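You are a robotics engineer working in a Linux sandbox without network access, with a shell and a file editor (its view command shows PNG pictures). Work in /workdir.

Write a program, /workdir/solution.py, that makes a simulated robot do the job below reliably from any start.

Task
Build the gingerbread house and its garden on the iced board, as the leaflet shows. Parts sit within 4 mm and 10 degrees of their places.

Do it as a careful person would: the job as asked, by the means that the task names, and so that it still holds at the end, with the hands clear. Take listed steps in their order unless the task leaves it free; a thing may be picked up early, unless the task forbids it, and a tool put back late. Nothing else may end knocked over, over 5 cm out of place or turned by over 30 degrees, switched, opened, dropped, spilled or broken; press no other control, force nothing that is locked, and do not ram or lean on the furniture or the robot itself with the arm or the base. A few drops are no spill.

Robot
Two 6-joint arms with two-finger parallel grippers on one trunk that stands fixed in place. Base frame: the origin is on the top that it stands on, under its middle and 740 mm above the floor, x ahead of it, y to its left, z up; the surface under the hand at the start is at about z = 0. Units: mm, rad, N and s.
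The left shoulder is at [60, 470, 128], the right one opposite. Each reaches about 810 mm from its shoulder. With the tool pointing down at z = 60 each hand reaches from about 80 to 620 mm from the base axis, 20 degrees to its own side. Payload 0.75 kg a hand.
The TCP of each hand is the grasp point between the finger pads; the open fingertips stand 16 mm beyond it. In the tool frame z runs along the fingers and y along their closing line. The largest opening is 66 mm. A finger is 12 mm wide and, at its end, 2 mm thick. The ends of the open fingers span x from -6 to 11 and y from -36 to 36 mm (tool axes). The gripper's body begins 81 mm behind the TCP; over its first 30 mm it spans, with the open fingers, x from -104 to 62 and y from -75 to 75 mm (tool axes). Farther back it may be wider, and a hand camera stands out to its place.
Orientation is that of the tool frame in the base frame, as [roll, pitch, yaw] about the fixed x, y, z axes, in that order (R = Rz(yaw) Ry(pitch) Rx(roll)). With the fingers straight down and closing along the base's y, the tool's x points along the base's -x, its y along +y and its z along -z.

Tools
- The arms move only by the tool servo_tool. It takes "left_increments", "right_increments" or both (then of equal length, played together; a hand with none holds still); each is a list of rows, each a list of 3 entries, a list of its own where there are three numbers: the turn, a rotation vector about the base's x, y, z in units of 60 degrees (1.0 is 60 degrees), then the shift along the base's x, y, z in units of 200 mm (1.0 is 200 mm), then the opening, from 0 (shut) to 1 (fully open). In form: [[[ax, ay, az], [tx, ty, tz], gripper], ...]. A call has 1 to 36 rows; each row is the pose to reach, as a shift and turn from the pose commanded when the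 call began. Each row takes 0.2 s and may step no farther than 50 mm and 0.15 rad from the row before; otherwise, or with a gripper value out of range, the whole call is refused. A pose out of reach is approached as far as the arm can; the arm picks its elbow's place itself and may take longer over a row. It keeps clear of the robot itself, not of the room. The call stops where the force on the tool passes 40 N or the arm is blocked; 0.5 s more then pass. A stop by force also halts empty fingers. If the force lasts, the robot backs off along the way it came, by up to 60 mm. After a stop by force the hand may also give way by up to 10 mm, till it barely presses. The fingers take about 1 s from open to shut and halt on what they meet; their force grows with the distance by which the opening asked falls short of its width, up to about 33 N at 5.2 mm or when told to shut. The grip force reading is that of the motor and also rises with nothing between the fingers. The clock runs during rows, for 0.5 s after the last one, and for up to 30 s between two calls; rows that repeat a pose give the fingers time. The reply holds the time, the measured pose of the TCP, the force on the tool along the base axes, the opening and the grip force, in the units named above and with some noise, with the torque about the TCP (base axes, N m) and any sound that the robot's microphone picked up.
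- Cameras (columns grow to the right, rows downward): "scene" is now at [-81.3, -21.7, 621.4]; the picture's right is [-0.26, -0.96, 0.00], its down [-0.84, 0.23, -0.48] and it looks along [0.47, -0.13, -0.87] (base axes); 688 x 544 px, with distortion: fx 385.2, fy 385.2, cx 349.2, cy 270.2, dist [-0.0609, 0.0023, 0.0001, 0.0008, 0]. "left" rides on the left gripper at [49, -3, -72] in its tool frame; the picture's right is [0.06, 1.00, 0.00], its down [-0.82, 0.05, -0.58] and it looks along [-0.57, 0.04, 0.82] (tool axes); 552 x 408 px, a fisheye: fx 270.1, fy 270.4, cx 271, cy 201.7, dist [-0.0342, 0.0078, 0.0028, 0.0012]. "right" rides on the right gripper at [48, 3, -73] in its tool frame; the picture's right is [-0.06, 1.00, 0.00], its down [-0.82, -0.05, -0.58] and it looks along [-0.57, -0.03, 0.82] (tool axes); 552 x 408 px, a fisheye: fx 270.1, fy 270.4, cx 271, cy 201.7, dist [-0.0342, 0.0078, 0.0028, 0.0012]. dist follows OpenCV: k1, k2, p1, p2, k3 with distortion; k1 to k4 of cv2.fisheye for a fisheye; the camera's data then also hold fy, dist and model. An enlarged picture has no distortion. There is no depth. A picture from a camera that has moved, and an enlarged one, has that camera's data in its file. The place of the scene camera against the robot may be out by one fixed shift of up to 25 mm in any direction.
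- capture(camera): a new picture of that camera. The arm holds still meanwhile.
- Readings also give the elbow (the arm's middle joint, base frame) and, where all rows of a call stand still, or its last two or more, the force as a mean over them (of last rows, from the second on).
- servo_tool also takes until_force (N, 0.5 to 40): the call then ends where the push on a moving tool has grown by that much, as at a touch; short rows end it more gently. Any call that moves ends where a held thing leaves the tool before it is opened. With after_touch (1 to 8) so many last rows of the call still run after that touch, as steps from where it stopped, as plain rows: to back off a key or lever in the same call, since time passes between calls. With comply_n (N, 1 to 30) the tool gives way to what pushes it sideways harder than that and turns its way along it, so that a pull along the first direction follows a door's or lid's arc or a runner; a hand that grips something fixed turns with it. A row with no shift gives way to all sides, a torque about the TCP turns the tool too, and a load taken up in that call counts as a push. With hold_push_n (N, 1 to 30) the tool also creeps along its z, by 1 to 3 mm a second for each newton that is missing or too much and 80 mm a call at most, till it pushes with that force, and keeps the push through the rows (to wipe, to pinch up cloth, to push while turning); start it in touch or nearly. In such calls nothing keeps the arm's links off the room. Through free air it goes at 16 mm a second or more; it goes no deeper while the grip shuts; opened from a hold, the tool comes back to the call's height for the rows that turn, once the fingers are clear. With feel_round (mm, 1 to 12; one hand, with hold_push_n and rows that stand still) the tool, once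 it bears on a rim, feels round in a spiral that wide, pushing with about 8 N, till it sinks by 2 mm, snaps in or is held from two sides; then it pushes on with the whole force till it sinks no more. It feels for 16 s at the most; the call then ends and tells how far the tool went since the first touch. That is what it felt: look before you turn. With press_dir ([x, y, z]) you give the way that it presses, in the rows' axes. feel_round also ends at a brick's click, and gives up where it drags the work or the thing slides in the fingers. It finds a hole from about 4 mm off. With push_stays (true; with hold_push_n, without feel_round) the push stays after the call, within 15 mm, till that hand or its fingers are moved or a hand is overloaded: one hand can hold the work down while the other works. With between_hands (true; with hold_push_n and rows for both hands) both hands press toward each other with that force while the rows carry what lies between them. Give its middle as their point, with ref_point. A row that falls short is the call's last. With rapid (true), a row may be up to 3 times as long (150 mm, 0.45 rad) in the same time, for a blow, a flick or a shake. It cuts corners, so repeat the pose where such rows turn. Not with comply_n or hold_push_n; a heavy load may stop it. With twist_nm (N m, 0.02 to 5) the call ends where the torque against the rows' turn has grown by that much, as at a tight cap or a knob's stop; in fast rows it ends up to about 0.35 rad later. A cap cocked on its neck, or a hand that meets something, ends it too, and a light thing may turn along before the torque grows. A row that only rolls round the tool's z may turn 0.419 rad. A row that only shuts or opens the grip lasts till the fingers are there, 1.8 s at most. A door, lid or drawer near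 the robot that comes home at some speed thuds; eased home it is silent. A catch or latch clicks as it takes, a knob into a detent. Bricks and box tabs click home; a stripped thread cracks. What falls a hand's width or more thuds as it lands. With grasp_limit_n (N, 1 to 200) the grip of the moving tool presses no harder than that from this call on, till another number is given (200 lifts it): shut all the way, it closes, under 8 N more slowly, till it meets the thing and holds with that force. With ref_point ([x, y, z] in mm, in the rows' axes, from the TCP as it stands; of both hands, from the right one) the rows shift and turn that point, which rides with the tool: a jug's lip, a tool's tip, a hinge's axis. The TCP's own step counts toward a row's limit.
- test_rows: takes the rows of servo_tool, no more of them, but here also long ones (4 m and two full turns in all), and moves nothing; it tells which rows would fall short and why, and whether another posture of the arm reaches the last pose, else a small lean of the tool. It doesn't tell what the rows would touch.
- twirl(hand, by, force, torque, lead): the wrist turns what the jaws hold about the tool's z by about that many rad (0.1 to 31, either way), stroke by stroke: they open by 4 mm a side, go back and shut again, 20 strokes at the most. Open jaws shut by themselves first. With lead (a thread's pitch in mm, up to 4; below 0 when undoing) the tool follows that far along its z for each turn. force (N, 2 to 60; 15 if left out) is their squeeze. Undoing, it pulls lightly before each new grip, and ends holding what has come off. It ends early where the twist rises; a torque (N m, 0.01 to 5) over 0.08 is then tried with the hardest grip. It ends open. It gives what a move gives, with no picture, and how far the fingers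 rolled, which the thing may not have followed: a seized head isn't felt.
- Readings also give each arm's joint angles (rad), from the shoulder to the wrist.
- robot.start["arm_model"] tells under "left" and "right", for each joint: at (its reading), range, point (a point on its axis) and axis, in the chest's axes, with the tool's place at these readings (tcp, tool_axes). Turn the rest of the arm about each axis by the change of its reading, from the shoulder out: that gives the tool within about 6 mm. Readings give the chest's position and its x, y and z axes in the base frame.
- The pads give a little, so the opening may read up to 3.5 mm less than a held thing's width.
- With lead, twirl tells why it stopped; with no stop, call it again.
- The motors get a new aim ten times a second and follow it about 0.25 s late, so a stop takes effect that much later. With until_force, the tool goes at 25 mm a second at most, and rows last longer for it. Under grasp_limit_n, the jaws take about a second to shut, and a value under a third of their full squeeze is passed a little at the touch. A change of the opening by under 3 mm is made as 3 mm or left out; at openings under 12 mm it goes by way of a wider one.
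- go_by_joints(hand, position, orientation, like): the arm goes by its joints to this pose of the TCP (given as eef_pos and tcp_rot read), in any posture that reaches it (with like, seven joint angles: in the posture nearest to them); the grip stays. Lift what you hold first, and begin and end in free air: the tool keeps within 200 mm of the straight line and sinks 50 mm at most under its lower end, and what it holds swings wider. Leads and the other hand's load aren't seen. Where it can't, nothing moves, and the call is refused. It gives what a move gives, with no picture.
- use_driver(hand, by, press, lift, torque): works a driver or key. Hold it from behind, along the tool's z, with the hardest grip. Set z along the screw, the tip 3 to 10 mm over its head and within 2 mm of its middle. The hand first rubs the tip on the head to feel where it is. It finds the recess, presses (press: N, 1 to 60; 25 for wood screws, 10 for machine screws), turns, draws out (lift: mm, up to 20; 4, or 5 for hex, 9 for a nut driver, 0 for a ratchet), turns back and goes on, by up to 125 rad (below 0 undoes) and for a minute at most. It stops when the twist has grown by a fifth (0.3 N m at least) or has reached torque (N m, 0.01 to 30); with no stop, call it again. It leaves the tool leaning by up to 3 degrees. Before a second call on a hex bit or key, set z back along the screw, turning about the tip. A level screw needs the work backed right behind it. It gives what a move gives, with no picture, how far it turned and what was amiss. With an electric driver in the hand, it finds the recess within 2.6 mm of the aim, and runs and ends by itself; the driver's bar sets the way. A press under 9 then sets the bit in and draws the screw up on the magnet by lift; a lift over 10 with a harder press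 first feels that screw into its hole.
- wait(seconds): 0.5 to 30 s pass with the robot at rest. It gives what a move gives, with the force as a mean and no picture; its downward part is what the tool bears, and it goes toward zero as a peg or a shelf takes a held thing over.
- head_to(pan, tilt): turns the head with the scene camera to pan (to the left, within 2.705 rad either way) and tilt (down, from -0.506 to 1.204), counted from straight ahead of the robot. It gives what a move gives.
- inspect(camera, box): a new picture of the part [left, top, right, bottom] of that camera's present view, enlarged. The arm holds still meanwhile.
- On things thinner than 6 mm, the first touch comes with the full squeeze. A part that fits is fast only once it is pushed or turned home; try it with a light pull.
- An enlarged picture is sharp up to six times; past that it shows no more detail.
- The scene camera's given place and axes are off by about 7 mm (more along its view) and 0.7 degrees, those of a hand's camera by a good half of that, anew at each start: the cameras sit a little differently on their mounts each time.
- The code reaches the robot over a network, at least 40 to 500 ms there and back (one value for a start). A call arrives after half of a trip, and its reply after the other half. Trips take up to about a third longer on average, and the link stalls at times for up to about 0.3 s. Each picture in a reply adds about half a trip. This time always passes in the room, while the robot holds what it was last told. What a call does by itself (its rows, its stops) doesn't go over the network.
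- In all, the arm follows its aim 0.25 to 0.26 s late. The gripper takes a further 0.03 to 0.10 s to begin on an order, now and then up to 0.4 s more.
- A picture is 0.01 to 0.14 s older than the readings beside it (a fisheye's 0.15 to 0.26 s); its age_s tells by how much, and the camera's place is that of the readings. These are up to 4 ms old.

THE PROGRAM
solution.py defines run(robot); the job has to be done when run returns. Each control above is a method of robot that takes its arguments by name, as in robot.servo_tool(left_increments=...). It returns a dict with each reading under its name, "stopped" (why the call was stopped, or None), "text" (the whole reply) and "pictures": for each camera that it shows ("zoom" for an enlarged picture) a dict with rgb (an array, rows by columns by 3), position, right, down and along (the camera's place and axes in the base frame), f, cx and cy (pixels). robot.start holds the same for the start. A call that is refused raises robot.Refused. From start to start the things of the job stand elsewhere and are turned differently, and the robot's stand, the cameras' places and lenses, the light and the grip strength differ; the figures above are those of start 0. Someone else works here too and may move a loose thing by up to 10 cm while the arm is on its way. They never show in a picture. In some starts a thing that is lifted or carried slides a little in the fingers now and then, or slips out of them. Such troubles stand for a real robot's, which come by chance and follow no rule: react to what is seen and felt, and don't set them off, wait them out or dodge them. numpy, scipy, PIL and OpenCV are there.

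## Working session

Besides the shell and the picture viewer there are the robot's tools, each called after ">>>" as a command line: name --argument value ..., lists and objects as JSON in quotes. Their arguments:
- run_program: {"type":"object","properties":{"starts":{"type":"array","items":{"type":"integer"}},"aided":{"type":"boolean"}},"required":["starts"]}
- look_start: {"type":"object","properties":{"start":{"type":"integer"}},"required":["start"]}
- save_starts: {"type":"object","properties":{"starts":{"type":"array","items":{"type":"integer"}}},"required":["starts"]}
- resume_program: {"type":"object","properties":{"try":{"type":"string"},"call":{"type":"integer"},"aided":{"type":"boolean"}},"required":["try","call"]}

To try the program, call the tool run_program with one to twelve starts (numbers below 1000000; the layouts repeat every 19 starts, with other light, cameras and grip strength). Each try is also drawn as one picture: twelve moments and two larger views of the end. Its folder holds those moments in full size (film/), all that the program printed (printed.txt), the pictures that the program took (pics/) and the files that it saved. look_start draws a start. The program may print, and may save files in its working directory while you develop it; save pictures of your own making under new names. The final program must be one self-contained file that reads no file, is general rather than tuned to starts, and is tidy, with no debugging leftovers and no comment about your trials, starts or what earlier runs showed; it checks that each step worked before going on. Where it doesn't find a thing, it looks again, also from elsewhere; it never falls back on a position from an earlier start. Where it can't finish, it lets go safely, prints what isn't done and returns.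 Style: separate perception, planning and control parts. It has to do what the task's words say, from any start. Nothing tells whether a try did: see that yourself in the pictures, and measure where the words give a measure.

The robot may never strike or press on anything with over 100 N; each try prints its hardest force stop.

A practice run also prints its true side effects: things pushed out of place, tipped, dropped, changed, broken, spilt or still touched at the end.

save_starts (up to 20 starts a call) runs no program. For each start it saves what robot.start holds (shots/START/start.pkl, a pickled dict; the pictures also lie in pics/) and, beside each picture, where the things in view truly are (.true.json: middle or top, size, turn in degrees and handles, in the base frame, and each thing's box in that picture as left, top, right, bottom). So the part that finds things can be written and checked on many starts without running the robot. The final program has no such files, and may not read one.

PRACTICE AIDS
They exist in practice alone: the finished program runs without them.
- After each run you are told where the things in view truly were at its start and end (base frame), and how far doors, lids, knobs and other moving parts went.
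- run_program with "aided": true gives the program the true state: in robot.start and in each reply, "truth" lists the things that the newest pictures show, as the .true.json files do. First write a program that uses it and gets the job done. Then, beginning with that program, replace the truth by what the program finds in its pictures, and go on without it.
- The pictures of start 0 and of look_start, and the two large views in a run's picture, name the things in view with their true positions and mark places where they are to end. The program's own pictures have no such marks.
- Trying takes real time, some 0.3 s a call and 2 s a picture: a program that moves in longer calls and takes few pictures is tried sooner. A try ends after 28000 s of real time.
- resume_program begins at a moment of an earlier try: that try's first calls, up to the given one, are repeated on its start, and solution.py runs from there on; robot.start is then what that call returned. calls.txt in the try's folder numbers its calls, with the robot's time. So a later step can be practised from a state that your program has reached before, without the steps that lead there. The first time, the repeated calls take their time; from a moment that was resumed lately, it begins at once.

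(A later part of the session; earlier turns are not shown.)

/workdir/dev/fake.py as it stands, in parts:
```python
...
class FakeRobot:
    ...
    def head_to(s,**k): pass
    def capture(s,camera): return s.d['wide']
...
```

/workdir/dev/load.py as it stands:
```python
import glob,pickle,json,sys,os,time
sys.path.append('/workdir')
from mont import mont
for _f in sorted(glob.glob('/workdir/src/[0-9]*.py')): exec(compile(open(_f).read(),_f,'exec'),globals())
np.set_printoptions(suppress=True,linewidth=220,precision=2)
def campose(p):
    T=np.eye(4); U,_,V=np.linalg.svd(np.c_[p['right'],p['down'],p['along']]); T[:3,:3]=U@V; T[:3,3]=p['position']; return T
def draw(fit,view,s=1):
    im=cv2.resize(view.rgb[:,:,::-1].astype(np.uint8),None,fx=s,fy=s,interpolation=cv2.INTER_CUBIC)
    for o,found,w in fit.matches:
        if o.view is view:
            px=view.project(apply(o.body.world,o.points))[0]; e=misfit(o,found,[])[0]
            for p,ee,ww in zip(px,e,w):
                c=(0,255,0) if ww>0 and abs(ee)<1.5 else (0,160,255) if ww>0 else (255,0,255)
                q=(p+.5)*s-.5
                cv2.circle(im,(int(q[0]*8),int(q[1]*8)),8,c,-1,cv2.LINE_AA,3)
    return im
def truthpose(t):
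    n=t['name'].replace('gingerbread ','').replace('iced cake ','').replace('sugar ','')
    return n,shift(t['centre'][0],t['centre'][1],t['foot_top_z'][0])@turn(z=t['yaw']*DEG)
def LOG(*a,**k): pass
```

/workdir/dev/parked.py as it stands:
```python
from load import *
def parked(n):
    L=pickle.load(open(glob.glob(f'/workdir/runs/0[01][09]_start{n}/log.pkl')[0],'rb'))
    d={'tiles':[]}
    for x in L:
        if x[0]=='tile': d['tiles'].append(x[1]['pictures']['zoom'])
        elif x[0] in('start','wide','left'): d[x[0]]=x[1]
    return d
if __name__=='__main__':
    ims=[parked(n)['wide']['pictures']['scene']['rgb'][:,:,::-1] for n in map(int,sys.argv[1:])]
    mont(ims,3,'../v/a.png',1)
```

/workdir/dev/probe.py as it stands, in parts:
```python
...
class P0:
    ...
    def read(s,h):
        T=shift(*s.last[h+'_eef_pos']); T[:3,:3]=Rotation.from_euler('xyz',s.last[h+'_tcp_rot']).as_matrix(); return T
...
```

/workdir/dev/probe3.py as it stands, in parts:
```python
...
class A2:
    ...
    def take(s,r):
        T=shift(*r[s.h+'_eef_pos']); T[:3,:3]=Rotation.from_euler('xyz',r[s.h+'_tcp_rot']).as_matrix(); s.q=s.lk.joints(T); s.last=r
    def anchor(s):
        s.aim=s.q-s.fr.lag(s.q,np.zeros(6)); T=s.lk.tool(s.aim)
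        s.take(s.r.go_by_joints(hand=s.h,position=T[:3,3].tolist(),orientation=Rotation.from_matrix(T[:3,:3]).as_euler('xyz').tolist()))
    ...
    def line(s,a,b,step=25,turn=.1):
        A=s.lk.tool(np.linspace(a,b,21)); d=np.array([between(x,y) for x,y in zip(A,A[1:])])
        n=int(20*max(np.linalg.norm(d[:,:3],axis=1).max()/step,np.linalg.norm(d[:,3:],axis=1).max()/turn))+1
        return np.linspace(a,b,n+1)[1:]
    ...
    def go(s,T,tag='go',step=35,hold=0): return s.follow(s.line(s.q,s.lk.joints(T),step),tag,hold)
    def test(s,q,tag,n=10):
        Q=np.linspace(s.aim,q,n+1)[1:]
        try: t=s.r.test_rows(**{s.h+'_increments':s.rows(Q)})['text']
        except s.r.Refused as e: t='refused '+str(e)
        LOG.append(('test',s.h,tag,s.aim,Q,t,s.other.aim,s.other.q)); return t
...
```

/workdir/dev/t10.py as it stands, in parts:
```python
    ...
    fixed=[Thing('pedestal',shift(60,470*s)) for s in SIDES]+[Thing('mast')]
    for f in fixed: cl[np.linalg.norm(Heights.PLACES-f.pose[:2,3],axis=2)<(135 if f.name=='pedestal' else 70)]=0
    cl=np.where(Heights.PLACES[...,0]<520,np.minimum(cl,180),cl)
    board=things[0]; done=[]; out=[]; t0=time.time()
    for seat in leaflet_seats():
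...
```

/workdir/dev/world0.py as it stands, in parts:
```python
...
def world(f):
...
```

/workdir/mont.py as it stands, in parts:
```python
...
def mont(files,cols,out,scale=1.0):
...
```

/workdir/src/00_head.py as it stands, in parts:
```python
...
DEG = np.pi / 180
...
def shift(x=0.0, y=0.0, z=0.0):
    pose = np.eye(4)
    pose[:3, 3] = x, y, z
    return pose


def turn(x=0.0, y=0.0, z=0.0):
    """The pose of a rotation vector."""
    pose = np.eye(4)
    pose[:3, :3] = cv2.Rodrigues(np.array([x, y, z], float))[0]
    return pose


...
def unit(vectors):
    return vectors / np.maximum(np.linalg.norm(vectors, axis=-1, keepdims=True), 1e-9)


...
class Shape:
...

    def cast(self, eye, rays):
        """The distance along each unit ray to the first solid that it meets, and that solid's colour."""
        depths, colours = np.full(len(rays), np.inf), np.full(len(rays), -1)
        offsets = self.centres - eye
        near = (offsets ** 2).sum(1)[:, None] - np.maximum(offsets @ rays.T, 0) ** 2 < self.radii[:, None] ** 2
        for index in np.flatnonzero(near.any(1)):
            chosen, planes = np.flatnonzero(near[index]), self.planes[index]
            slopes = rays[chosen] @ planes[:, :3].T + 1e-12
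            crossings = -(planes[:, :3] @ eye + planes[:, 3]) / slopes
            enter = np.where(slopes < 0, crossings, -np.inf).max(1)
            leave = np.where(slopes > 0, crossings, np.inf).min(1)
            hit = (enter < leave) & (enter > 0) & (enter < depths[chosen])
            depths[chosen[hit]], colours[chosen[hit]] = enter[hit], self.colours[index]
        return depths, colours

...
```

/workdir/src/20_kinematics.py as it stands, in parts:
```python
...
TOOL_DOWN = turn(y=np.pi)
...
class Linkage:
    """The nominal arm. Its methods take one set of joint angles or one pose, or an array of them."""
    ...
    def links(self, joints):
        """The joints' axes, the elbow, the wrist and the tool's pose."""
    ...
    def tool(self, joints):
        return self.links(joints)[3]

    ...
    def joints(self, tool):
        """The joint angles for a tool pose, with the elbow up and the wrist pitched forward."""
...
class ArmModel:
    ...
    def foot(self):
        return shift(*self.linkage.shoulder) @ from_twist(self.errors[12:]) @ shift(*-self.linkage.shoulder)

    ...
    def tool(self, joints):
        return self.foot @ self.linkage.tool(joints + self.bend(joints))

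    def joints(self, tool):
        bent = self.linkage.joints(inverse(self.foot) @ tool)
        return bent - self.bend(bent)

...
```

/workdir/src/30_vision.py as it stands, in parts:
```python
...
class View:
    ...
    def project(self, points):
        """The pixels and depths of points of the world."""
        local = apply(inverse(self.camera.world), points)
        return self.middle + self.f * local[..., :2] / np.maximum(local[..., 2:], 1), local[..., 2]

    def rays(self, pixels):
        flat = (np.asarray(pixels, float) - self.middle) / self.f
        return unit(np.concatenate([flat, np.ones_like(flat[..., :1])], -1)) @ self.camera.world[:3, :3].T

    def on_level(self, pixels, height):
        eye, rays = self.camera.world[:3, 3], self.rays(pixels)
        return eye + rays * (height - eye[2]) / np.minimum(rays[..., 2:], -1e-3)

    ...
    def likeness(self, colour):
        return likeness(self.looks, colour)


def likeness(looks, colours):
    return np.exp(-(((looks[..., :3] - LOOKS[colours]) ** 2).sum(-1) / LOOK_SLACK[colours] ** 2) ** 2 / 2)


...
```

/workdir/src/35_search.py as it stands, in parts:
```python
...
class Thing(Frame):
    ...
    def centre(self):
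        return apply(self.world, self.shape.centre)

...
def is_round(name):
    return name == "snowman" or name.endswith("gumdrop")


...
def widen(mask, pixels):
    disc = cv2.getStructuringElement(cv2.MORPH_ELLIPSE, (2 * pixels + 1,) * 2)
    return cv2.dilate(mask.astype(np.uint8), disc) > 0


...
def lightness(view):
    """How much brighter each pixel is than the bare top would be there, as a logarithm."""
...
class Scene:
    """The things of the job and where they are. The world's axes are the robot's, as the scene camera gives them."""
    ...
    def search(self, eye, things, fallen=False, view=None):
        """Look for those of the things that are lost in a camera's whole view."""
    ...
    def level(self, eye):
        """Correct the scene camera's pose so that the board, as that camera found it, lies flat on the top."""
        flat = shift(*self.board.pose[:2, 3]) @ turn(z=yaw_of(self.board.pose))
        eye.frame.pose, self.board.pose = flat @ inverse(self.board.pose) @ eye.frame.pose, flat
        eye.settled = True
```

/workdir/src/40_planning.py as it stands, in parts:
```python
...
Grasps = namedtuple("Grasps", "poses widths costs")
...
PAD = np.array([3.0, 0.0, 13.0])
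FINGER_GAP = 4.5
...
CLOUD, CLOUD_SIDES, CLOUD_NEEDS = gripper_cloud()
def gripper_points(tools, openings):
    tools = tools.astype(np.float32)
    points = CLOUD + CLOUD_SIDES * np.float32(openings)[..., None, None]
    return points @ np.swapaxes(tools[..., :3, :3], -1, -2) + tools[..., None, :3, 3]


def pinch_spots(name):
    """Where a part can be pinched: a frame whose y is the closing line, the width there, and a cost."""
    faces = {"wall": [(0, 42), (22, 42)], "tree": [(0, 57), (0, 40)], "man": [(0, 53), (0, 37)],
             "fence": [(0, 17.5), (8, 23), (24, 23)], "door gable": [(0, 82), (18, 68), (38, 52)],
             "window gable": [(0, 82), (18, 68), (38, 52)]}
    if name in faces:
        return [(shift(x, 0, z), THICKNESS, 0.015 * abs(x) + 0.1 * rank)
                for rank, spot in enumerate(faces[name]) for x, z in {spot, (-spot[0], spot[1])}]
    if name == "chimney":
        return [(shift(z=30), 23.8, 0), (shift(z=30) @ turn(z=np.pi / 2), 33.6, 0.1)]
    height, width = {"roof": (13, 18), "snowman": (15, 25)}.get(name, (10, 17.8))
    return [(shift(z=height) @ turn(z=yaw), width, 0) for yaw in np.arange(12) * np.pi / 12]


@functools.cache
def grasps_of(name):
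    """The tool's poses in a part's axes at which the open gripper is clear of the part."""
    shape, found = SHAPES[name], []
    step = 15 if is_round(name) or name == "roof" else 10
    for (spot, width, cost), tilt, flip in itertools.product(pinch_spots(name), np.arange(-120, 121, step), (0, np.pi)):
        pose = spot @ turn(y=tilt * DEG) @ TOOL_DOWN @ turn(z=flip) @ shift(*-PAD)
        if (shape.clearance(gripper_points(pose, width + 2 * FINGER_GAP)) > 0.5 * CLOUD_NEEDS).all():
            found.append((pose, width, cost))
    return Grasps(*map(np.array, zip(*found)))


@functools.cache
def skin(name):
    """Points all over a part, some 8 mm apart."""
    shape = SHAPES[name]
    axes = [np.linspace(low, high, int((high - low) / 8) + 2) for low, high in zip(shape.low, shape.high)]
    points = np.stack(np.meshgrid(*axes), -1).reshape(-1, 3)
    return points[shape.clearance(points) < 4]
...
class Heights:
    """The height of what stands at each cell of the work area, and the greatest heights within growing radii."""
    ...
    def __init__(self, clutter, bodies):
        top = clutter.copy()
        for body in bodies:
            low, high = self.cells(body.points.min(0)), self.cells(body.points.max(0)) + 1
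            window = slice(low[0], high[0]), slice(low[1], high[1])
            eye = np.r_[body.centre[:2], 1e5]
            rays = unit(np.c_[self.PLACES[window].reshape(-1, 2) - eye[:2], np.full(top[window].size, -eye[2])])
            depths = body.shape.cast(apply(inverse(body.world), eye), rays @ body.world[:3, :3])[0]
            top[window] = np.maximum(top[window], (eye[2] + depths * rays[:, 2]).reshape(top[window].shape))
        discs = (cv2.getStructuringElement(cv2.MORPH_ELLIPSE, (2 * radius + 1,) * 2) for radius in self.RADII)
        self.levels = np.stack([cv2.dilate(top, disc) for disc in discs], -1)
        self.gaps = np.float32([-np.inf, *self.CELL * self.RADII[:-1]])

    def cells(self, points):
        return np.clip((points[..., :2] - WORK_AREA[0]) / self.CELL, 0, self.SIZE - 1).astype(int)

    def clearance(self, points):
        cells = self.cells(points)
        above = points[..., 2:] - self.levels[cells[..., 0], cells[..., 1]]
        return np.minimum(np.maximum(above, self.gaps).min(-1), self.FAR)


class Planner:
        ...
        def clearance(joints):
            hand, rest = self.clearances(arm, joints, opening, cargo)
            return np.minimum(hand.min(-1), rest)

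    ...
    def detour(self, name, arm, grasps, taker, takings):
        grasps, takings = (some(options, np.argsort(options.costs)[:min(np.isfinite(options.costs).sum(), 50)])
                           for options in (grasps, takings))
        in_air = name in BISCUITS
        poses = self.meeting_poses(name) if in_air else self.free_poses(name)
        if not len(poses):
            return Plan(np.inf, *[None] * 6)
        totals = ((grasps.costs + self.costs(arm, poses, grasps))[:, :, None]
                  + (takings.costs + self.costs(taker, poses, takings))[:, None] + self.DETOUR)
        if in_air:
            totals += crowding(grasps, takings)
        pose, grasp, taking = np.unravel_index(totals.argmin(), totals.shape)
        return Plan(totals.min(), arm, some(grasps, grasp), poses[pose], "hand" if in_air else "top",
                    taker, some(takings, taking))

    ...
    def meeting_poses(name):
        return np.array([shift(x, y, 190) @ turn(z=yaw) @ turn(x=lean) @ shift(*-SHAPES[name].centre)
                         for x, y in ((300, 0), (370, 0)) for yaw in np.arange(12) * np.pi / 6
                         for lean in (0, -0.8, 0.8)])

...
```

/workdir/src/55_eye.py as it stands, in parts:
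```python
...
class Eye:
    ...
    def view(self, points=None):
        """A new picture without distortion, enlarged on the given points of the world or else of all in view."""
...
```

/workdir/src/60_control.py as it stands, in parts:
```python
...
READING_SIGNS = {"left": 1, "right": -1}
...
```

```bash
cd /workdir/dev && python - <<'E'
from parked import *
for n in (0,2,9):
    st=parked(n)['start']
    for h in ('left','right'):
        print(n,h,[j['range'] for j in st['arm_model'][h]['joints']] if 'joints' in st['arm_model'][h] else st['arm_model'][h])
    print([(t['name'],t['centre'],t['yaw']) for t in st['truth'] if 'board' in t['name']])
K=pickle.load(open('keepout.pkl','rb')); print(type(K),len(K)); print(K[:3] if isinstance(K,list) else K)
E
ls /workdir/runs
```

```text
0 left {'at': [1.11527, 0.71925, 0.0, 0.52377, 0.00017, 1.91498, 1.113], 'range': [[-3.05433, 3.05433], [-1.81514, 1.22173], [0.0, 0.0], [0.03491, 3.10669], [-3.05433, 3.05433], [-1.8326, 2.19911], [-3.05433, 3.05433]], 'point': [[60.0, 470.0, -48.0], [60.0, 470.0, 0.0], [60.0, 470.0, 0.0], [166.7, 252.3, 186.5], [250.0, 82.3, 250.9], [291.6, -2.8, 283.1], [290.9, -1.2, 178.4]], 'axis': [[0.0, 0.0, -1.0], [0.898, 0.44, 0.0], [0.0, 0.0, 0.0], [0.898, 0.44, 0.0], [-0.4166, 0.8502, -0.322], [0.898, 0.44, -0.0002], [0.0073, -0.0146, 0.9999]], 'slides': [False, False, False, False, False, False, False], 'tcp': [290.3, 0.2, 83.4], 'tool_axes': [[-1.0, 0.0014, 0.0066], [0.0015, 0.9999, 0.0146], [-0.0066, 0.0146, -0.9999]]}
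0 right {'at': [0.32812, -0.23544, 0.0, 1.6914, -0.00122, 1.69419, 0.3269], 'range': [[-3.05433, 3.05433], [-1.81514, 1.22173], [0.0, 0.0], [0.03491, 3.10669], [-3.05433, 3.05433], [-1.8326, 2.19911], [-3.05433, 3.05433]], 'point': [[60.0, -470.0, -48.0], [60.0, -470.0, 0.0], [60.0, -470.0, 0.0], [48.6, -473.9, 305.7], [236.7, -409.8, 328.6], [330.7, -377.8, 340.0], [329.9, -378.2, 235.3]], 'axis': [[0.0, 0.0, 1.0], [-0.3223, 0.9466, 0.0], [0.0, 0.0, 0.0], [-0.3223, 0.9466, 0.0], [0.9404, 0.3202, 0.1146], [-0.3222, 0.9467, -0.0013], [-0.0077, -0.004, -1.0]], 'slides': [False, False, False, False, False, False, False], 'tcp': [329.3, -378.6, 140.3], 'tool_axes': [[-1.0, -0.0004, 0.0069], [-0.0004, 1.0, -0.004], [-0.0069, -0.004, -1.0]]}
[('iced cake board', [342.0, -131.0, 11.0], 87.0)]
2 left {'at': [0.00297, -0.06789, 0.0, 1.73014, -0.00157, 1.49138, 0.00262], 'range': [[-3.05433, 3.05433], [-1.81514, 1.22173], [0.0, 0.0], [0.03491, 3.10669], [-3.05433, 3.05433], [-1.8326, 2.19911], [-3.05433, 3.05433]], 'point': [[60.0, 470.0, -48.0], [60.0, 470.0, 0.0], [60.0, 470.0, 0.0], [99.1, 469.9, 303.4], [298.2, 469.3, 285.1], [397.8, 469.0, 276.0], [396.6, 469.2, 171.2]], 'axis': [[0.0, 0.0, -1.0], [0.0029, 1.0, 0.0], [0.0, 0.0, 0.0], [0.0029, 1.0, 0.0], [-0.9958, 0.0029, 0.0914], [0.0031, 1.0, 0.0016], [0.0121, -0.0017, 0.9999]], 'slides': [False, False, False, False, False, False, False], 'tcp': [395.5, 469.4, 76.2], 'tool_axes': [[-0.9999, -0.0003, 0.0113], [-0.0003, 1.0, 0.0017], [-0.0113, 0.0017, -0.9999]]}
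2 right {'at': [0.22794, -0.39549, 0.0, 1.59488, -0.00052, 1.94971, 0.22585], 'range': [[-3.05433, 3.05433], [-1.81514, 1.22173], [0.0, 0.0], [0.03491, 3.10669], [-3.05433, 3.05433], [-1.8326, 2.19911], [-3.05433, 3.05433]], 'point': [[60.0, -470.0, -48.0], [60.0, -470.0, 0.0], [60.0, -470.0, 0.0], [0.9, -483.7, 299.8], [182.5, -441.6, 372.4], [273.2, -420.5, 408.7], [272.5, -420.8, 304.0]], 'axis': [[0.0, 0.0, 1.0], [-0.226, 0.9741, 0.0], [0.0, 0.0, 0.0], [-0.226, 0.9741, 0.0], [0.9077, 0.2106, 0.363], [-0.2258, 0.9742, -0.0006], [-0.0071, -0.0022, -1.0]], 'slides': [False, False, False, False, False, False, False], 'tcp': [271.9, -421.0, 209.0], 'tool_axes': [[-1.0, -0.0011, 0.0063], [-0.0011, 1.0, -0.0022], [-0.0063, -0.0022, -1.0]]}
[('iced cake board', [194.0, -145.0, 11.0], -93.0)]
9 left {'at': [0.95609, 0.56653, 0.0, 0.7943, 0.00052, 1.79577, 0.95452], 'range': [[-3.05433, 3.05433], [-1.81514, 1.22173], [0.0, 0.0], [0.03491, 3.10669], [-3.05433, 3.05433], [-1.8326, 2.19911], [-3.05433, 3.05433]], 'point': [[60.0, 470.0, -48.0], [60.0, 470.0, 0.0], [60.0, 470.0, 0.0], [181.8, 297.4, 221.2], [294.7, 137.6, 262.9], [351.1, 57.7, 283.7], [350.1, 59.0, 179.0]], 'axis': [[0.0, 0.0, -1.0], [0.8169, 0.5767, 0.0], [0.0, 0.0, 0.0], [0.8169, 0.5767, 0.0], [-0.5641, 0.799, -0.2083], [0.817, 0.5766, -0.0005], [0.0091, -0.0121, 0.9999]], 'slides': [False, False, False, False, False, False, False], 'tcp': [349.3, 60.1, 84.0], 'tool_axes': [[-1.0, 0.0009, 0.0083], [0.001, 0.9999, 0.0121], [-0.0083, 0.0121, -0.9999]]}
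9 right {'at': [0.64804, 0.15882, 0.0, 1.41668, 0.00052, 1.579, 0.64577], 'range': [[-3.05433, 3.05433], [-1.81514, 1.22173], [0.0, 0.0], [0.03491, 3.10669], [-3.05433, 3.05433], [-1.8326, 2.19911], [-3.05433, 3.05433]], 'point': [[60.0, -470.0, -48.0], [60.0, -470.0, 0.0], [60.0, -470.0, 0.0], [144.7, -405.9, 286.8], [304.2, -285.1, 285.9], [383.9, -224.8, 285.4], [382.8, -225.6, 180.7]], 'axis': [[0.0, 0.0, 1.0], [-0.6036, 0.7973, 0.0], [0.0, 0.0, 0.0], [-0.6036, 0.7973, 0.0], [0.7973, 0.6036, -0.0048], [-0.6036, 0.7973, 0.0005], [-0.0106, -0.0074, -0.9999]], 'slides': [False, False, False, False, False, False, False], 'tcp': [381.9, -226.3, 85.7], 'tool_axes': [[-1.0, -0.0014, 0.0098], [-0.0015, 1.0, -0.0074], [-0.0098, -0.0074, -0.9999]]}
[('iced cake board', [209.0, -47.0, 11.0], -91.0)]
<class 'list'> 780
[{'h': 'left', 'tag': 'mast', 'q': array([-1.32,  0.5 ,  1.55, -0.16,  0.51, -0.35]), 'kind': 'ok', 'oa': array([ 0.2 , -0.4 ,  1.88, -0.  ,  1.64,  0.2 ]), 'oq': array([ 0.2 , -0.38,  1.88,  0.  ,  1.64,  0.2 ])}, {'h': 'left', 'tag': 'mast', 'q': array([-1.34,  0.52,  1.45,  0.1 ,  1.14,  1.96]), 'bad': array([-1.35,  0.54,  1.44,  0.1 ,  1.13,  2.01]), 'kind': 'joint 6 at its end (1 is at the shoulder)', 'oa': array([ 0.2 , -0.4 ,  1.88, -0.  ,  1.64,  0.2 ]), 'oq': array([ 0.2 , -0.38,  1.88,  0.  ,  1.64,  0.2 ])}, {'h': 'left', 'tag': 'mast', 'q': array([-1.34,  0.5 ,  1.35, -0.07,  1.25,  0.08]), 'bad': array([-1.39,  0.56,  1.32, -0.08,  1.23,  0.16]), 'kind': "the arm would meet the robot's body", 'oa': array([ 0.2 , -0.4 ,  1.88, -0.  ,  1.64,  0.2 ]), 'oq': array([ 0.2 , -0.38,  1.88,  0.  ,  1.64,  0.2 ])}]
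002_start2
003_start2
004_start2
005_start2
006_start2
007_start14
007_start4
008_start14
009_start0
009_start1
009_start2
009_start3
009_start4
009_start5
009_start6
009_start7
009_start8
009_start9
010_start10
010_start11
010_start12
010_start13
010_start14
010_start15
010_start16
010_start17
010_start18
```

```bash
cd /workdir/dev && python - <<'E'
from parked import *
K=pickle.load(open('keepout.pkl','rb'))
import collections
print(collections.Counter((k['tag'],k['kind'][:30]) for k in K))
lk={h:Linkage((60,470*READING_SIGNS[h],128)) for h in READING_SIGNS}
rows=[]
for k in K:
    if k['tag']=='mast' and ('body' in k['kind'] or k['kind']=='ok'):
        q=k.get('bad',k['q']); ax,e,w,T=lk[k['h']].links(q); s=READING_SIGNS[k['h']]
        rows.append((k['h'][0],k['kind'][:7],round(-s*q[0],2),w.round(),T[:3,3].round(),e.round()))
rows.sort(key=lambda r:r[2])
for r in rows[::max(1,len(rows)//70)]: print(*r)
E
cat ../runs/008_start14/printed.txt | head -20; grep -n "mast" -A14 probe2.py | head -60
```

```text
Counter({('hands', 'ok'): 273, ('mast', "the arm would meet the robot's"): 231, ('self', "the arm would meet the robot's"): 85, ('mast', 'ok'): 71, ('self', 'ok'): 61, ('hands', 'the arm would meet the other a'): 22, ('mast', 'joint 6 at its end (1 is at th'): 18, ('self', 'joint 6 at its end (1 is at th'): 13, ('hands', 'joint 6 at its end (1 is at th'): 5, ('self', 'joint 5 at its end (1 is at th'): 1})
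l ok 0.82 [336. 175. 193.] [190. 143.  60.] [177. 345. 382.]
l ok 0.96 [298. 132. 155.] [155. 160.  18.] [173. 309. 362.]
l ok 1.01 [281. 119. 366.] [154. 146. 214.] [123. 370. 410.]
l ok 1.06 [296.  46. 108.] [152. -58.  15.] [183. 248. 298.]
l ok 1.09 [232. 142. 182.] [129. 104.  15.] [132. 332. 391.]
l ok 1.12 [288.  -6. 189.] [189.   0.  15.] [168. 244. 303.]
l ok 1.15 [173. 219. 163.] [ 68. 136.  15.] [105. 370. 413.]
l ok 1.18 [285. -72. 139.] [129. -50.  15.] [173. 197. 208.]
l ok 1.19 [212.  95. 121.] [69.  4. 15.] [139. 275. 350.]
l ok 1.2 [196. 118. 200.] [127. 149.  15.] [114. 330. 395.]
l ok 1.21 [210.  73. 206.] [167.  30.  15.] [123. 303. 377.]
l ok 1.24 [197.  74. 417.] [144.  12. 235.] [ 99. 358. 410.]
r ok 1.26 [183. -91. 289.] [193. -99.  90.] [  98. -353.  408.]
l ok 1.28 [184.  60. 131.] [ 48. 148.  15.] [123. 262. 344.]
l ok 1.29 [146. 174. 313.] [ 60.  89. 153.] [ 69. 438. 432.]
l ok 1.3 [181.  39. 255.] [155.  78.  60.] [107. 302. 379.]
l ok 1.31 [156. 112. 255.] [161. 157.  60.] [ 90. 359. 411.]
l ok 1.32 [176.  23. 226.] [189. -88.  60.] [109. 281. 364.]
l ok 1.33 [174.   7. 140.] [ 83. 134.  15.] [117. 239. 320.]
r ok 1.34 [171.   1. 212.] [136.   4.  15.] [ 109. -261.  346.]
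l the arm 1.35 [158.  34. 266.] [137.  86.  74.] [ 97. 304. 382.]
l the arm 1.35 [162.   7. 402.] [210. -28. 211.] [ 98. 299. 379.]
l the arm 1.35 [177. -38. 311.] [192. -11. 114.] [110. 253. 338.]
l the arm 1.35 [137. 132. 261.] [114. 110.  64.] [ 80. 380. 420.]
l the arm 1.35 [153.  50. 380.] [177.  12. 185.] [ 88. 342. 404.]
l the arm 1.35 [151.  67. 264.] [154.  20.  70.] [ 92. 329. 398.]
l the arm 1.36 [155.  24. 328.] [173.  27. 129.] [ 94. 311. 387.]
l the arm 1.36 [135. 122. 255.] [ 94. -46. 155.] [ 82. 370. 416.]
l the arm 1.36 [139. 105. 207.] [196. 116.  15.] [ 90. 331. 399.]
l the arm 1.36 [136. 124. 237.] [ 73. 116.  47.] [ 84. 361. 413.]
r the arm 1.36 [149. -46. 233.] [121. -49.  35.] [  95. -301.  381.]
r the arm 1.36 [139. -94. 371.] [ 189. -131.  181.] [  78. -384.  421.]
r the arm 1.36 [ 131. -146.  220.] [ 55. -75.  50.] [  82. -368.  416.]
l the arm 1.37 [130. 125. 234.] [290. 127. 115.] [ 82. 362. 413.]
l the arm 1.37 [142.  61. 274.] [176. 148.  97.] [ 88. 328. 398.]
l the arm 1.37 [142.  61. 325.] [203.  47. 135.] [ 85. 344. 406.]
l the arm 1.37 [125. 154. 369.] [ 99. 100. 178.] [ 66. 441. 432.]
l the arm 1.37 [150.  25. 274.] [197. 133. 113.] [ 94. 300. 380.]
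l the arm 1.37 [125. 160. 406.] [125. 159. 206.] [ 64. 452. 433.]
l the arm 1.37 [144.  64. 301.] [179. 162. 130.] [ 87. 340. 404.]
r the arm 1.37 [140. -84. 276.] [246. -79. 106.] [  85. -348.  407.]
r the arm 1.37 [ 105. -246.  191.] [ 216. -121.   82.] [  69. -424.  430.]
l the arm 1.38 [119. 164. 273.] [145. 106.  83.] [ 71. 415. 429.]
l the arm 1.38 [141.  51. 347.] [136.  49. 148.] [ 85. 340. 404.]
l the arm 1.38 [162. -52. 258.] [155. -25.  60.] [106. 236. 320.]
l the arm 1.38 [122. 153. 228.] [150. 158.  30.] [ 78. 380. 420.]
l the arm 1.38 [134.  86. 259.] [130. 103.  60.] [ 85. 343. 405.]
l the arm 1.38 [119. 170. 242.] [217. 148.  69.] [ 73. 403. 426.]
r the arm 1.38 [147. -12. 267.] [191.  36.  78.] [  95. -288.  371.]
l the arm 1.39 [148. -18. 260.] [135. -28.  60.] [ 97. 264. 351.]
l the arm 1.39 [139.  35. 254.] [ 98. 102.  71.] [ 91. 302. 382.]
l the arm 1.39 [136.  65. 275.] [240. 132. 118.] [ 86. 333. 400.]
l the arm 1.39 [133.  62. 249.] [262. 119. 108.] [ 87. 320. 393.]
l the arm 1.39 [120. 135. 212.] [127.  98.  15.] [ 80. 356. 411.]
l the arm 1.39 [133.  64. 166.] [  8. 105.  15.] [ 94. 283. 367.]
r the arm 1.39 [ 121. -131.  278.] [ 231. -148.  112.] [  74. -390.  423.]
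r the arm 1.39 [137. -53. 325.] [136. -49. 125.] [  84. -338.  403.]
l the arm 1.4 [118. 137. 368.] [234.  94. 210.] [ 68. 426. 431.]
l the arm 1.4 [134.  51. 275.] [134.  66.  76.] [ 86. 322. 394.]
l the arm 1.4 [120. 125. 261.] [ 86. 127.  64.] [ 76. 377. 419.]
l the arm 1.4 [138.  16. 236.] [137.  16.  36.] [ 92. 282. 367.]
l the arm 1.4 [126.  91. 284.] [159.  70.  88.] [ 79. 359. 412.]
l the arm 1.4 [136.  36. 296.] [155.  39.  97.] [ 87. 316. 391.]
l the arm 1.4 [146. -33. 242.] [230. -31.  60.] [ 98. 248. 335.]
l the arm 1.4 [138.  26. 259.] [162.  96.  73.] [ 90. 297. 378.]
r the arm 1.4 [ 119. -126.  241.] [ 170. -116.   48.] [  78. -367.  415.]
l the arm 1.41 [132.  17. 309.] [117.  37. 111.] [ 86. 304. 384.]
l the arm 1.41 [112. 147. 262.] [113. 144.  62.] [ 72. 396. 425.]
l the arm 1.41 [125.  75. 304.] [154. 131. 114.] [ 79. 352. 409.]
l the arm 1.41 [133.  32. 309.] [136.  42. 110.] [ 86. 316. 391.]
r the arm 1.41 [133.  -3. 311.] [224. -47. 138.] [  88. -292.  376.]
r the arm 1.41 [131. -28. 309.] [201.   3. 124.] [  85. -313.  390.]
l the arm 1.42 [102. 185. 215.] [278. 178. 120.] [ 71. 397. 425.]
r the arm 1.42 [135.   8. 261.] [133. -71.  78.] [  91. -272.  359.]
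l the arm 1.43 [ 98. 206. 171.] [287. 165. 120.] [ 74. 374. 418.]
l the arm 1.44 [111.  81. 287.] [162. 127. 100.] [ 76. 352. 410.]
done dict_keys(['stopped', 'text', 'time_s', 'left_eef_pos', 'left_tcp_rot', 'left_contact_force', 'left_wrist_torque', 'left_grip_width', 'left_finger_force', 'left_joint angles', 'left_elbow', 'right_eef_pos', 'right_tcp_rot', 'right_contact_force', 'right_wrist_torque', 'right_grip_width', 'right_finger_force', 'right_joint angles', 'right_elbow', 'chest position', 'chest axes', 'head pan, tilt', 'pictures', 'arm_model'])
67:            n+=1; a.test(q,'mast',12)
68-        n=0
69-        while n<N//2:
70-            d=rng.uniform(-1.8,1.8); r=rng.uniform(60,300)
71-            T=rpose(rng,[60+r*np.cos(d),sg*470+r*np.sin(d),rng.choice([15,60,rng.uniform(15,250)])],1.1); q=a.lk.joints(T)
72-            if joint_room(q)<-.15: continue
73-            n+=1; a.test(q,'self',12)
74-        a.go(shift(300,sg*420,250)@TOOL_DOWN)
75-    for k in range(6):
76-        TR=shift(330,-30,200)@turn(x=rng.uniform(.3,1.1))@turn(z=np.pi/2*(1,-1)[k%2])@TOOL_DOWN
77-        R.g=(.1,.4)[k%3==0]; L.g=.3
78-        R.go(TR); L.go(shift(320,250,220)@turn(x=-.6)@TOOL_DOWN); n=0
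79-        while n<50:
80-            T=shift(330+rng.choice([0,rng.normal(0,40)]),-30+rng.uniform(0,60),200+rng.uniform(-40,20))@turn(x=-rng.uniform(0,1.5))@turn(z=np.pi/2*rng.choice([1,-1])+rng.choice([0,rng.normal(0,.7)]))@TOOL_DOWN; q=L.lk.joints(T)
81-            if joint_room(q)<.02: continue
```

```bash
cd /workdir && cat > dev/probe4.py <<'E'
def main(robot,L,R):
    for a,sg in((L,1),(R,-1)):
        T=a.lk.tool(a.q)
        if T[2,3]<230: a.go(shift(*(T[:3,3]+[-15,sg*40,240-T[2,3]]))@TOOL_DOWN)
        a.go(shift(290,sg*480,270)@TOOL_DOWN)
    robot.head_to(pan=0,tilt=1.05)
    for a,sg in((L,1),(R,-1)):
        a.go(shift(200,sg*130,200)@TOOL_DOWN)
        q=a.lk.joints(shift(90,sg*130,200)@TOOL_DOWN)
        print(a.h,q.round(2),a.test(q,'t',8)[:420])
        for x in (130,100):
            q=a.lk.joints(shift(x,sg*130,200)@TOOL_DOWN)
            rows=a.rows(a.line(a.aim,q,15)); r=robot.servo_tool(**{a.h+'_increments':rows}); a.take(r); a.aim=q
            print(x,a.q.round(2),r[a.h+'_eef_pos'],r['stopped'],r['text'][:200].split('time_s')[0])
            if r['stopped'] or 'reach' in r['text']: break
        robot.capture(camera='scene')
        try:
            r=robot.go_by_joints(hand=a.h,position=[100,sg*130,200],orientation=[np.pi,0,np.pi]); print('gbj',r[a.h+'_joint angles'],r[a.h+'_eef_pos']); a.take(r)
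        except robot.Refused as e: print('refused',str(e)[:300])
        a.anchor(); a.go(shift(290,sg*480,270)@TOOL_DOWN)
E
(cat src/00_head.py src/20_kinematics.py src/60_control.py; sed '/^def main/,$d' dev/probe3.py; cat dev/probe4.py) > solution.py; python -c "import solution"
```

```text
(no output)
```

>>> run_program --starts '[2]' --aided true

```text
start 2: the program ran to its end; ended at 29 s after 20 calls; force stops 0; side effects: none; picture: runs/011_start2/film.png
truly, at the start (base frame, mm): iced cake board middle [194.0, -145.0, 11.0], turned -93.0 degrees; window gable middle [463.0, 84.0, 62.0], turned -84.0 degrees; door gable middle [422.0, 79.0, 62.0], turned -84.0 degrees; gingerbread wall middle [338.0, 70.0, 40.0], turned -84.0 degrees; gingerbread wall middle [380.0, 75.0, 40.0], turned -84.0 degrees; gingerbread roof middle [413.0, 237.0, 10.0], turned -5.0 degrees; gingerbread roof middle [78.0, 129.0, 10.0], turned -86.0 degrees; gingerbread chimney middle [293.0, 258.0, 20.0], turned -70.0 degrees; gingerbread tree middle [459.0, -352.0, 50.0], turned -96.0 degrees; gingerbread tree middle [501.0, -356.0, 50.0], turned -96.0 degrees; gingerbread man middle [418.0, -347.0, 44.0], turned -96.0 degrees; sugar snowman middle [436.0, -206.0, 24.0], turned 97.0 degrees; gingerbread fence middle [334.0, -338.0, 29.0], turned -96.0 degrees; gingerbread fence middle [376.0, -343.0, 29.0], turned -96.0 degrees; red gumdrop middle [182.0, -319.0, 9.0], turned -10.0 degrees; red gumdrop middle [422.0, -58.0, 9.0], turned -92.0 degrees
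truly, at the end (base frame, mm): iced cake board middle [194.0, -145.0, 11.0], turned -93.0 degrees; window gable middle [463.0, 84.0, 62.0], turned -84.0 degrees; door gable middle [422.0, 79.0, 62.0], turned -84.0 degrees; gingerbread wall middle [338.0, 70.0, 40.0], turned -84.0 degrees; gingerbread wall middle [380.0, 75.0, 40.0], turned -84.0 degrees; gingerbread roof middle [413.0, 237.0, 10.0], turned -5.0 degrees; gingerbread roof middle [78.0, 129.0, 10.0], turned -86.0 degrees; gingerbread chimney middle [293.0, 258.0, 20.0], turned -70.0 degrees; gingerbread tree middle [459.0, -352.0, 50.0], turned -96.0 degrees; gingerbread tree middle [501.0, -356.0, 50.0], turned -96.0 degrees; gingerbread man middle [418.0, -347.0, 44.0], turned -96.0 degrees; sugar snowman middle [436.0, -206.0, 24.0], turned 97.0 degrees; gingerbread fence middle [334.0, -338.0, 29.0], turned -96.0 degrees; gingerbread fence middle [376.0, -343.0, 29.0], turned -96.0 degrees; red gumdrop middle [182.0, -319.0, 9.0], turned -10.0 degrees; red gumdrop middle [422.0, -58.0, 9.0], turned -92.0 degrees
left [-1.48 -0.06  1.73  0.    1.47 -1.48] left hand would fall short: row 5, 6, 7, 8 (row 5: the arm would meet the robot's body; short by 11.0 mm and 0.0 rad; no clear posture reaches the last pose from here; it does with the tool turned by [0.0, 0.262, 0.0] rad about the base axes)
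130 [-1.34  0.01  1.69  0.    1.47 -1.34] [142.2, 126.2, 190.5] None 
refused it found no way there; nothing moved
right [ 1.48 -0.06  1.73 -0.    1.47  1.48] right hand would fall short: row 5, 6, 7, 8 (row 5: the arm would meet the robot's body; short by 11.0 mm and 0.0 rad; no clear posture reaches the last pose from here; it does with the tool turned by [0.0, 0.262, 0.0] rad about the base axes)
130 [ 1.33 -0.    1.7   0.    1.47  1.34] [142.2, -127.6, 190.0] None 
refused it found no way there; nothing moved
```

```bash
cd /workdir/dev && python - <<'E'
from fake import *
from scipy.optimize import brentq
ims=[]
for n in (3,0,10,14,15):
    r=FakeRobot(n); eye=Eye(r,'scene'); sc=Scene(); wide=eye.view()
    sc.search(eye,[sc.board],view=wide); sc.level(eye)
    m=((lightness(wide)>0.15)&(wide.likeness(WHITE)>.5)).astype(np.uint8); m=cv2.morphologyEx(m,cv2.MORPH_OPEN,np.ones((2,2)))
    b=wide.project(sc.board.world[:3,3]+[270,0,100])[0]
    for c in cv2.findContours(m,cv2.RETR_EXTERNAL,cv2.CHAIN_APPROX_NONE)[0]:
        h=cv2.convexHull(c)
        if cv2.contourArea(h)>12000:
            p=cv2.approxPolyDP(h,8,True)[:,0].astype(float)
            if len(p)!=4 or p[:,0].min()<100 or p[:,0].max()>600: continue
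            p=p[np.argsort(p[:,1])]; top=p[:2][np.argsort(p[:2,0])]; bot=p[2:][np.argsort(p[2:,0])]
            B=wide.on_level(bot,0); e=wide.camera.world[:3,3]; R=wide.rays(top); u=unit(B[1]-B[0])
            T=[e+R[i]*((B[i]-e)@u)/(R[i]@u) for i in (0,1)]
            print(n,B.round().tolist(),np.round(T).tolist())
    ims.append(r.w['rgb'][:,:,::-1])
r=FakeRobot(3); mont([t['rgb'][:,:,::-1] for t in r.d['tiles'][:4]],2,'../v/a.png',1)
E
```

```text
3 [[544.0, 139.0, 0.0], [563.0, -274.0, 0.0]] [[714.0, 148.0, 252.0], [666.0, -269.0, 278.0]]
10 [[557.0, 167.0, 0.0], [549.0, -256.0, 0.0]] [[693.0, 164.0, 263.0], [693.0, -259.0, 263.0]]
```

View /workdir/v/a.png

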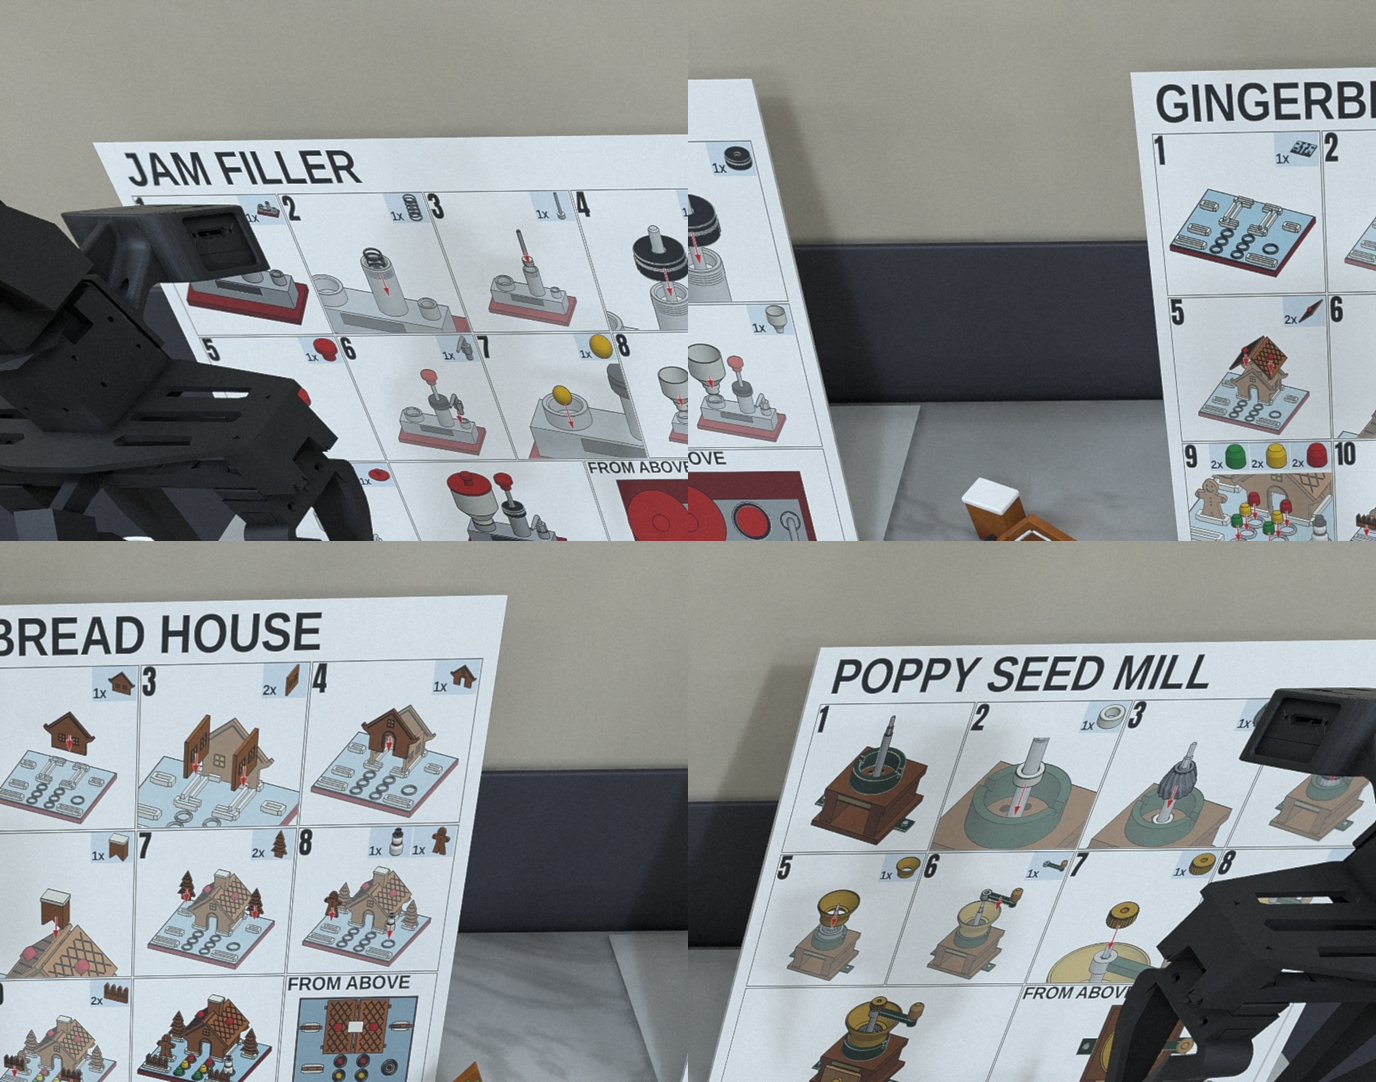

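```bash
cd /workdir && python - <<'E'
s=open('src/00_head.py').read()
s=s.replace('''    def cast(self, eye, rays):
        """The distance along each unit ray to the first solid that it meets, and that solid's colour."""
        depths, colours = np.full(len(rays), np.inf), np.full(len(rays), -1)
        offsets = self.centres - eye
        near = (offsets ** 2).sum(1)[:, None] - np.maximum(offsets @ rays.T, 0) ** 2 < self.radii[:, None] ** 2
        for index in np.flatnonzero(near.any(1)):''','''    def cast(self, eye, rays, trim=True):
        """The distance along each unit ray to the first solid that it meets, and that solid's colour."""
        depths, colours = np.full(len(rays), np.inf), np.full(len(rays), -1)
        offsets = self.centres - eye
        near = (offsets ** 2).sum(1)[:, None] - np.maximum(offsets @ rays.T, 0) ** 2 < self.radii[:, None] ** 2
        for index in np.flatnonzero(near.any(1)[:None if trim else self.bulk]):''')
open('src/00_head.py','w').write(s)
s=open('src/40_planning.py').read()
s=s.replace("rays @ body.world[:3, :3])[0]","rays @ body.world[:3, :3], False)[0]")
old=s[s.index("def pinch_spots"):s.index("@functools.cache\ndef skin")]
new='''def pinch_spots(name):
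    """Where a part can be pinched: a frame whose y is the closing line, the width there, and a cost."""
    gable = [(0, 82), (18, 68), (38, 52)]
    faces = {"wall": [(0, 42), (22, 42)], "tree": [(0, 56), (0, 40), (6, 39), (11, 20)], "window gable": gable,
             "man": [(0, 53), (0, 37), (15, 41)], "fence": [(0, 16.5), (8, 23), (24, 23)], "door gable": gable}
    across = turn(z=np.pi / 2)
    spots = [(shift(x, 0, z), THICKNESS, 0.015 * abs(x) + 0.1 * rank)
             for rank, spot in enumerate(faces.get(name, [])) for x, z in {spot, (-spot[0], spot[1])}]
    if name == "fence":
        spots += [(shift(z=21) @ across, 57.0, 1.2)]
    if name == "chimney":
        spots += [(shift(z=28), 23.8, 0), (shift(z=28) @ across, 33.6, 0.1)]
    height, width = {"roof": (12, 18), "snowman": (14, 25)}.get(name, (9, 17.8))
    return spots or [(shift(z=height) @ turn(z=yaw), width, 0) for yaw in np.arange(12) * np.pi / 12]


@functools.cache
def grasps_of(name):
    """The tool's poses in a part's axes at which the open gripper is clear of the part and of the icing at its foot."""
    shape, found = SHAPES[name], []
    tilts = np.arange(-60, 61, 12) if is_round(name) or name == "roof" else np.arange(-120, 121, 10)
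    for (spot, width, cost), tilt, flip in itertools.product(pinch_spots(name), tilts, (0, np.pi)):
        pose = spot @ turn(y=tilt * DEG) @ TOOL_DOWN @ turn(z=flip) @ shift(*-PAD)
        if name not in BISCUITS:
            lowest = 8.0 if name == "roof" else 6.2
            pose = shift(z=max(lowest - gripper_points(pose, width)[:10, 2].min(), 0)) @ pose
        if (shape.clearance(gripper_points(pose, width + 2 * FINGER_GAP)) > 0.5 * CLOUD_NEEDS).all():
            found.append((pose, width, cost))
    return Grasps(*map(np.array, zip(*found)))


'''
s=s.replace(old,new)
s=s.replace("min(np.isfinite(options.costs).sum(), 50)","min(np.isfinite(options.costs).sum(), 100)")
s=s.replace("shift(x, y, 190)","shift(x, y, 220)")
s=s.replace('''    def cells(self, points):''','''    @classmethod
    def of_clutter(cls, novelty, columns):
        """The heights of unknown things. Whatever seems very tall is a leaflet, which leans back from its foot."""
        heights = novelty.clutter(cls.PLACES.reshape(-1, 2)).reshape(cls.SIZE)
        for column in columns:
            heights[np.linalg.norm(cls.PLACES - column.centre[:2], axis=2) < column.shape.high[0] + 25] = 0
        tall = ~widen(~widen(heights > 200, 14), 14)
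        return np.where(tall, 45 + 2.1 * cls.CELL * tall.cumsum(0), heights).astype(np.float32)

    def cells(self, points):''')
open('src/40_planning.py','w').write(s)
s=open('dev/t10.py').read()
old=s[s.index("    for f in fixed: cl"):s.index("    board=things[0]")]
s=s.replace(old,'''    class N:
        def clutter(s,p): return cl.copy()
    cl=Heights.of_clutter(N(),fixed)
''')
open('dev/t10.py','w').write(s)
E
cd dev; (python t10.py 0 2 4 6 8 10 12 14 16 18 > /tmp/o1.txt 2>&1 & python t10.py 1 3 5 7 9 11 13 15 17 > /tmp/o2.txt 2>&1; wait; cat /tmp/o1.txt /tmp/o2.txt | sed -E 's/ [a-z]+:[LR]0\.[0-9]( |$)/ . /g; s/ [a-z]+:[LR]0\.[0-9]( |$)/ . /g')
```

```text
0 8s . . . dog:L0.5t40 . . ch:R0.6t40 . . . . reg:R1.0t48 reg:R1.8t36 . . . grg:R1.7t36 . . 
2 7s . . wa:R1.3 dog:R0.5t40 . ro:L2.5topRt36 . . . . . reg:INF reg:INF yeg:INF yeg:R1.3 grg:INF grg:R1.3 fe:R3.1 fe:R1.3
4 9s . . wa:L1.2t40 . . ro:L2.4topR . tr:R3.2handL . . . reg:R0.5t36 reg:R0.4t36 . yeg:INF . . . . 
6 10s . . wa:R2.2t59 . . ro:R0.4t35 . tr:R3.2handL . . . reg:R0.4t36 reg:R0.4t35 . . . . . . 
8 10s wig:L0.5t40 . wa:L1.0t40 . . ro:L2.3topR . tr:R3.3handL . . . reg:R0.4t36 reg:R0.4t36 . . . . . . 
10 9s wig:L0.5t40 . wa:R1.3t50 . . . ch:L0.5t39 tr:R3.7handL . . . reg:R0.4t36 reg:R0.4t36 . . . . . . 
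12 9s wig:L0.8t50 . wa:R1.6t50 . . ro:R0.2t36 ch:L0.5t40 tr:R3.2handL . . . reg:R0.4t36 reg:R0.4t35 . . . . . . 
14 8s wig:L0.5t40 . wa:R0.9t40 . . ro:L2.2topR . . . . . reg:R0.8t36 reg:R0.5t36 . . . grg:R0.6t36 . . 
16 10s wig:L5.3handR . wa:R1.2t50 . . . ch:L0.5t40 tr:R2.6 . . . reg:R0.4t36 reg:R0.4t35 . . . . . . 
18 8s . . wa:L1.5t40 . . ro:R0.8t35 . tr:R3.2handL . . . reg:R0.4t36 reg:R0.4t36 . . . . . . 
1 11s wig:L0.8t50 . wa:L2.6t59 . . . ch:L0.5t40 tr:R3.2handL . . . reg:R0.4t36 reg:R0.4t35 . . . . . . 
3 10s wig:L0.5t40 . wa:L2.5t60 . . ro:L2.2topR ch:L2.1t39 tr:R3.3handL . . . reg:R0.4t36 reg:R0.4t35 . . . . . . 
5 9s wig:L0.8t50 wa:R0.5t39 wa:R1.5t49 . . . . tr:R3.2handL . . . reg:R0.4t36 reg:R0.4t36 . . . . . . 
7 10s . . . . . ro:L2.4topR . tr:R3.5handLt40 . . ma:R1.2 reg:L0.5t35 reg:R0.5t36 . . . . . . 
9 8s . . wa:L4.0handRt50 . . ro:R0.3t35 . . . . ma:R3.5handLt40 reg:INF reg:INF yeg:INF yeg:R1.6 grg:INF grg:R1.6t36 fe:INF fe:R1.4
11 9s . . . . . ro:L0.6t47 . tr:L1.5t50 . . ma:L2.5t40 reg:L0.4t36 reg:R0.4t36 . . . . . . 
13 10s . . . . . ro:L0.4t48 . tr:R3.2handL . . ma:R3.4handL reg:L0.4t36 reg:L0.4t36 . . . . . . 
15 10s wig:L0.8t50 wa:L0.5t40 wa:R0.9t40 . . ro:R0.2t36 ch:L0.5t40 tr:R3.2handL . . . reg:R0.4t35 reg:R0.4t35 . . . . . . 
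17 10s . . wa:L1.0t40 . . ro:L2.2topR . tr:R3.2handL . . . reg:R0.5t36 reg:R0.4t36 . . . . . . 
```

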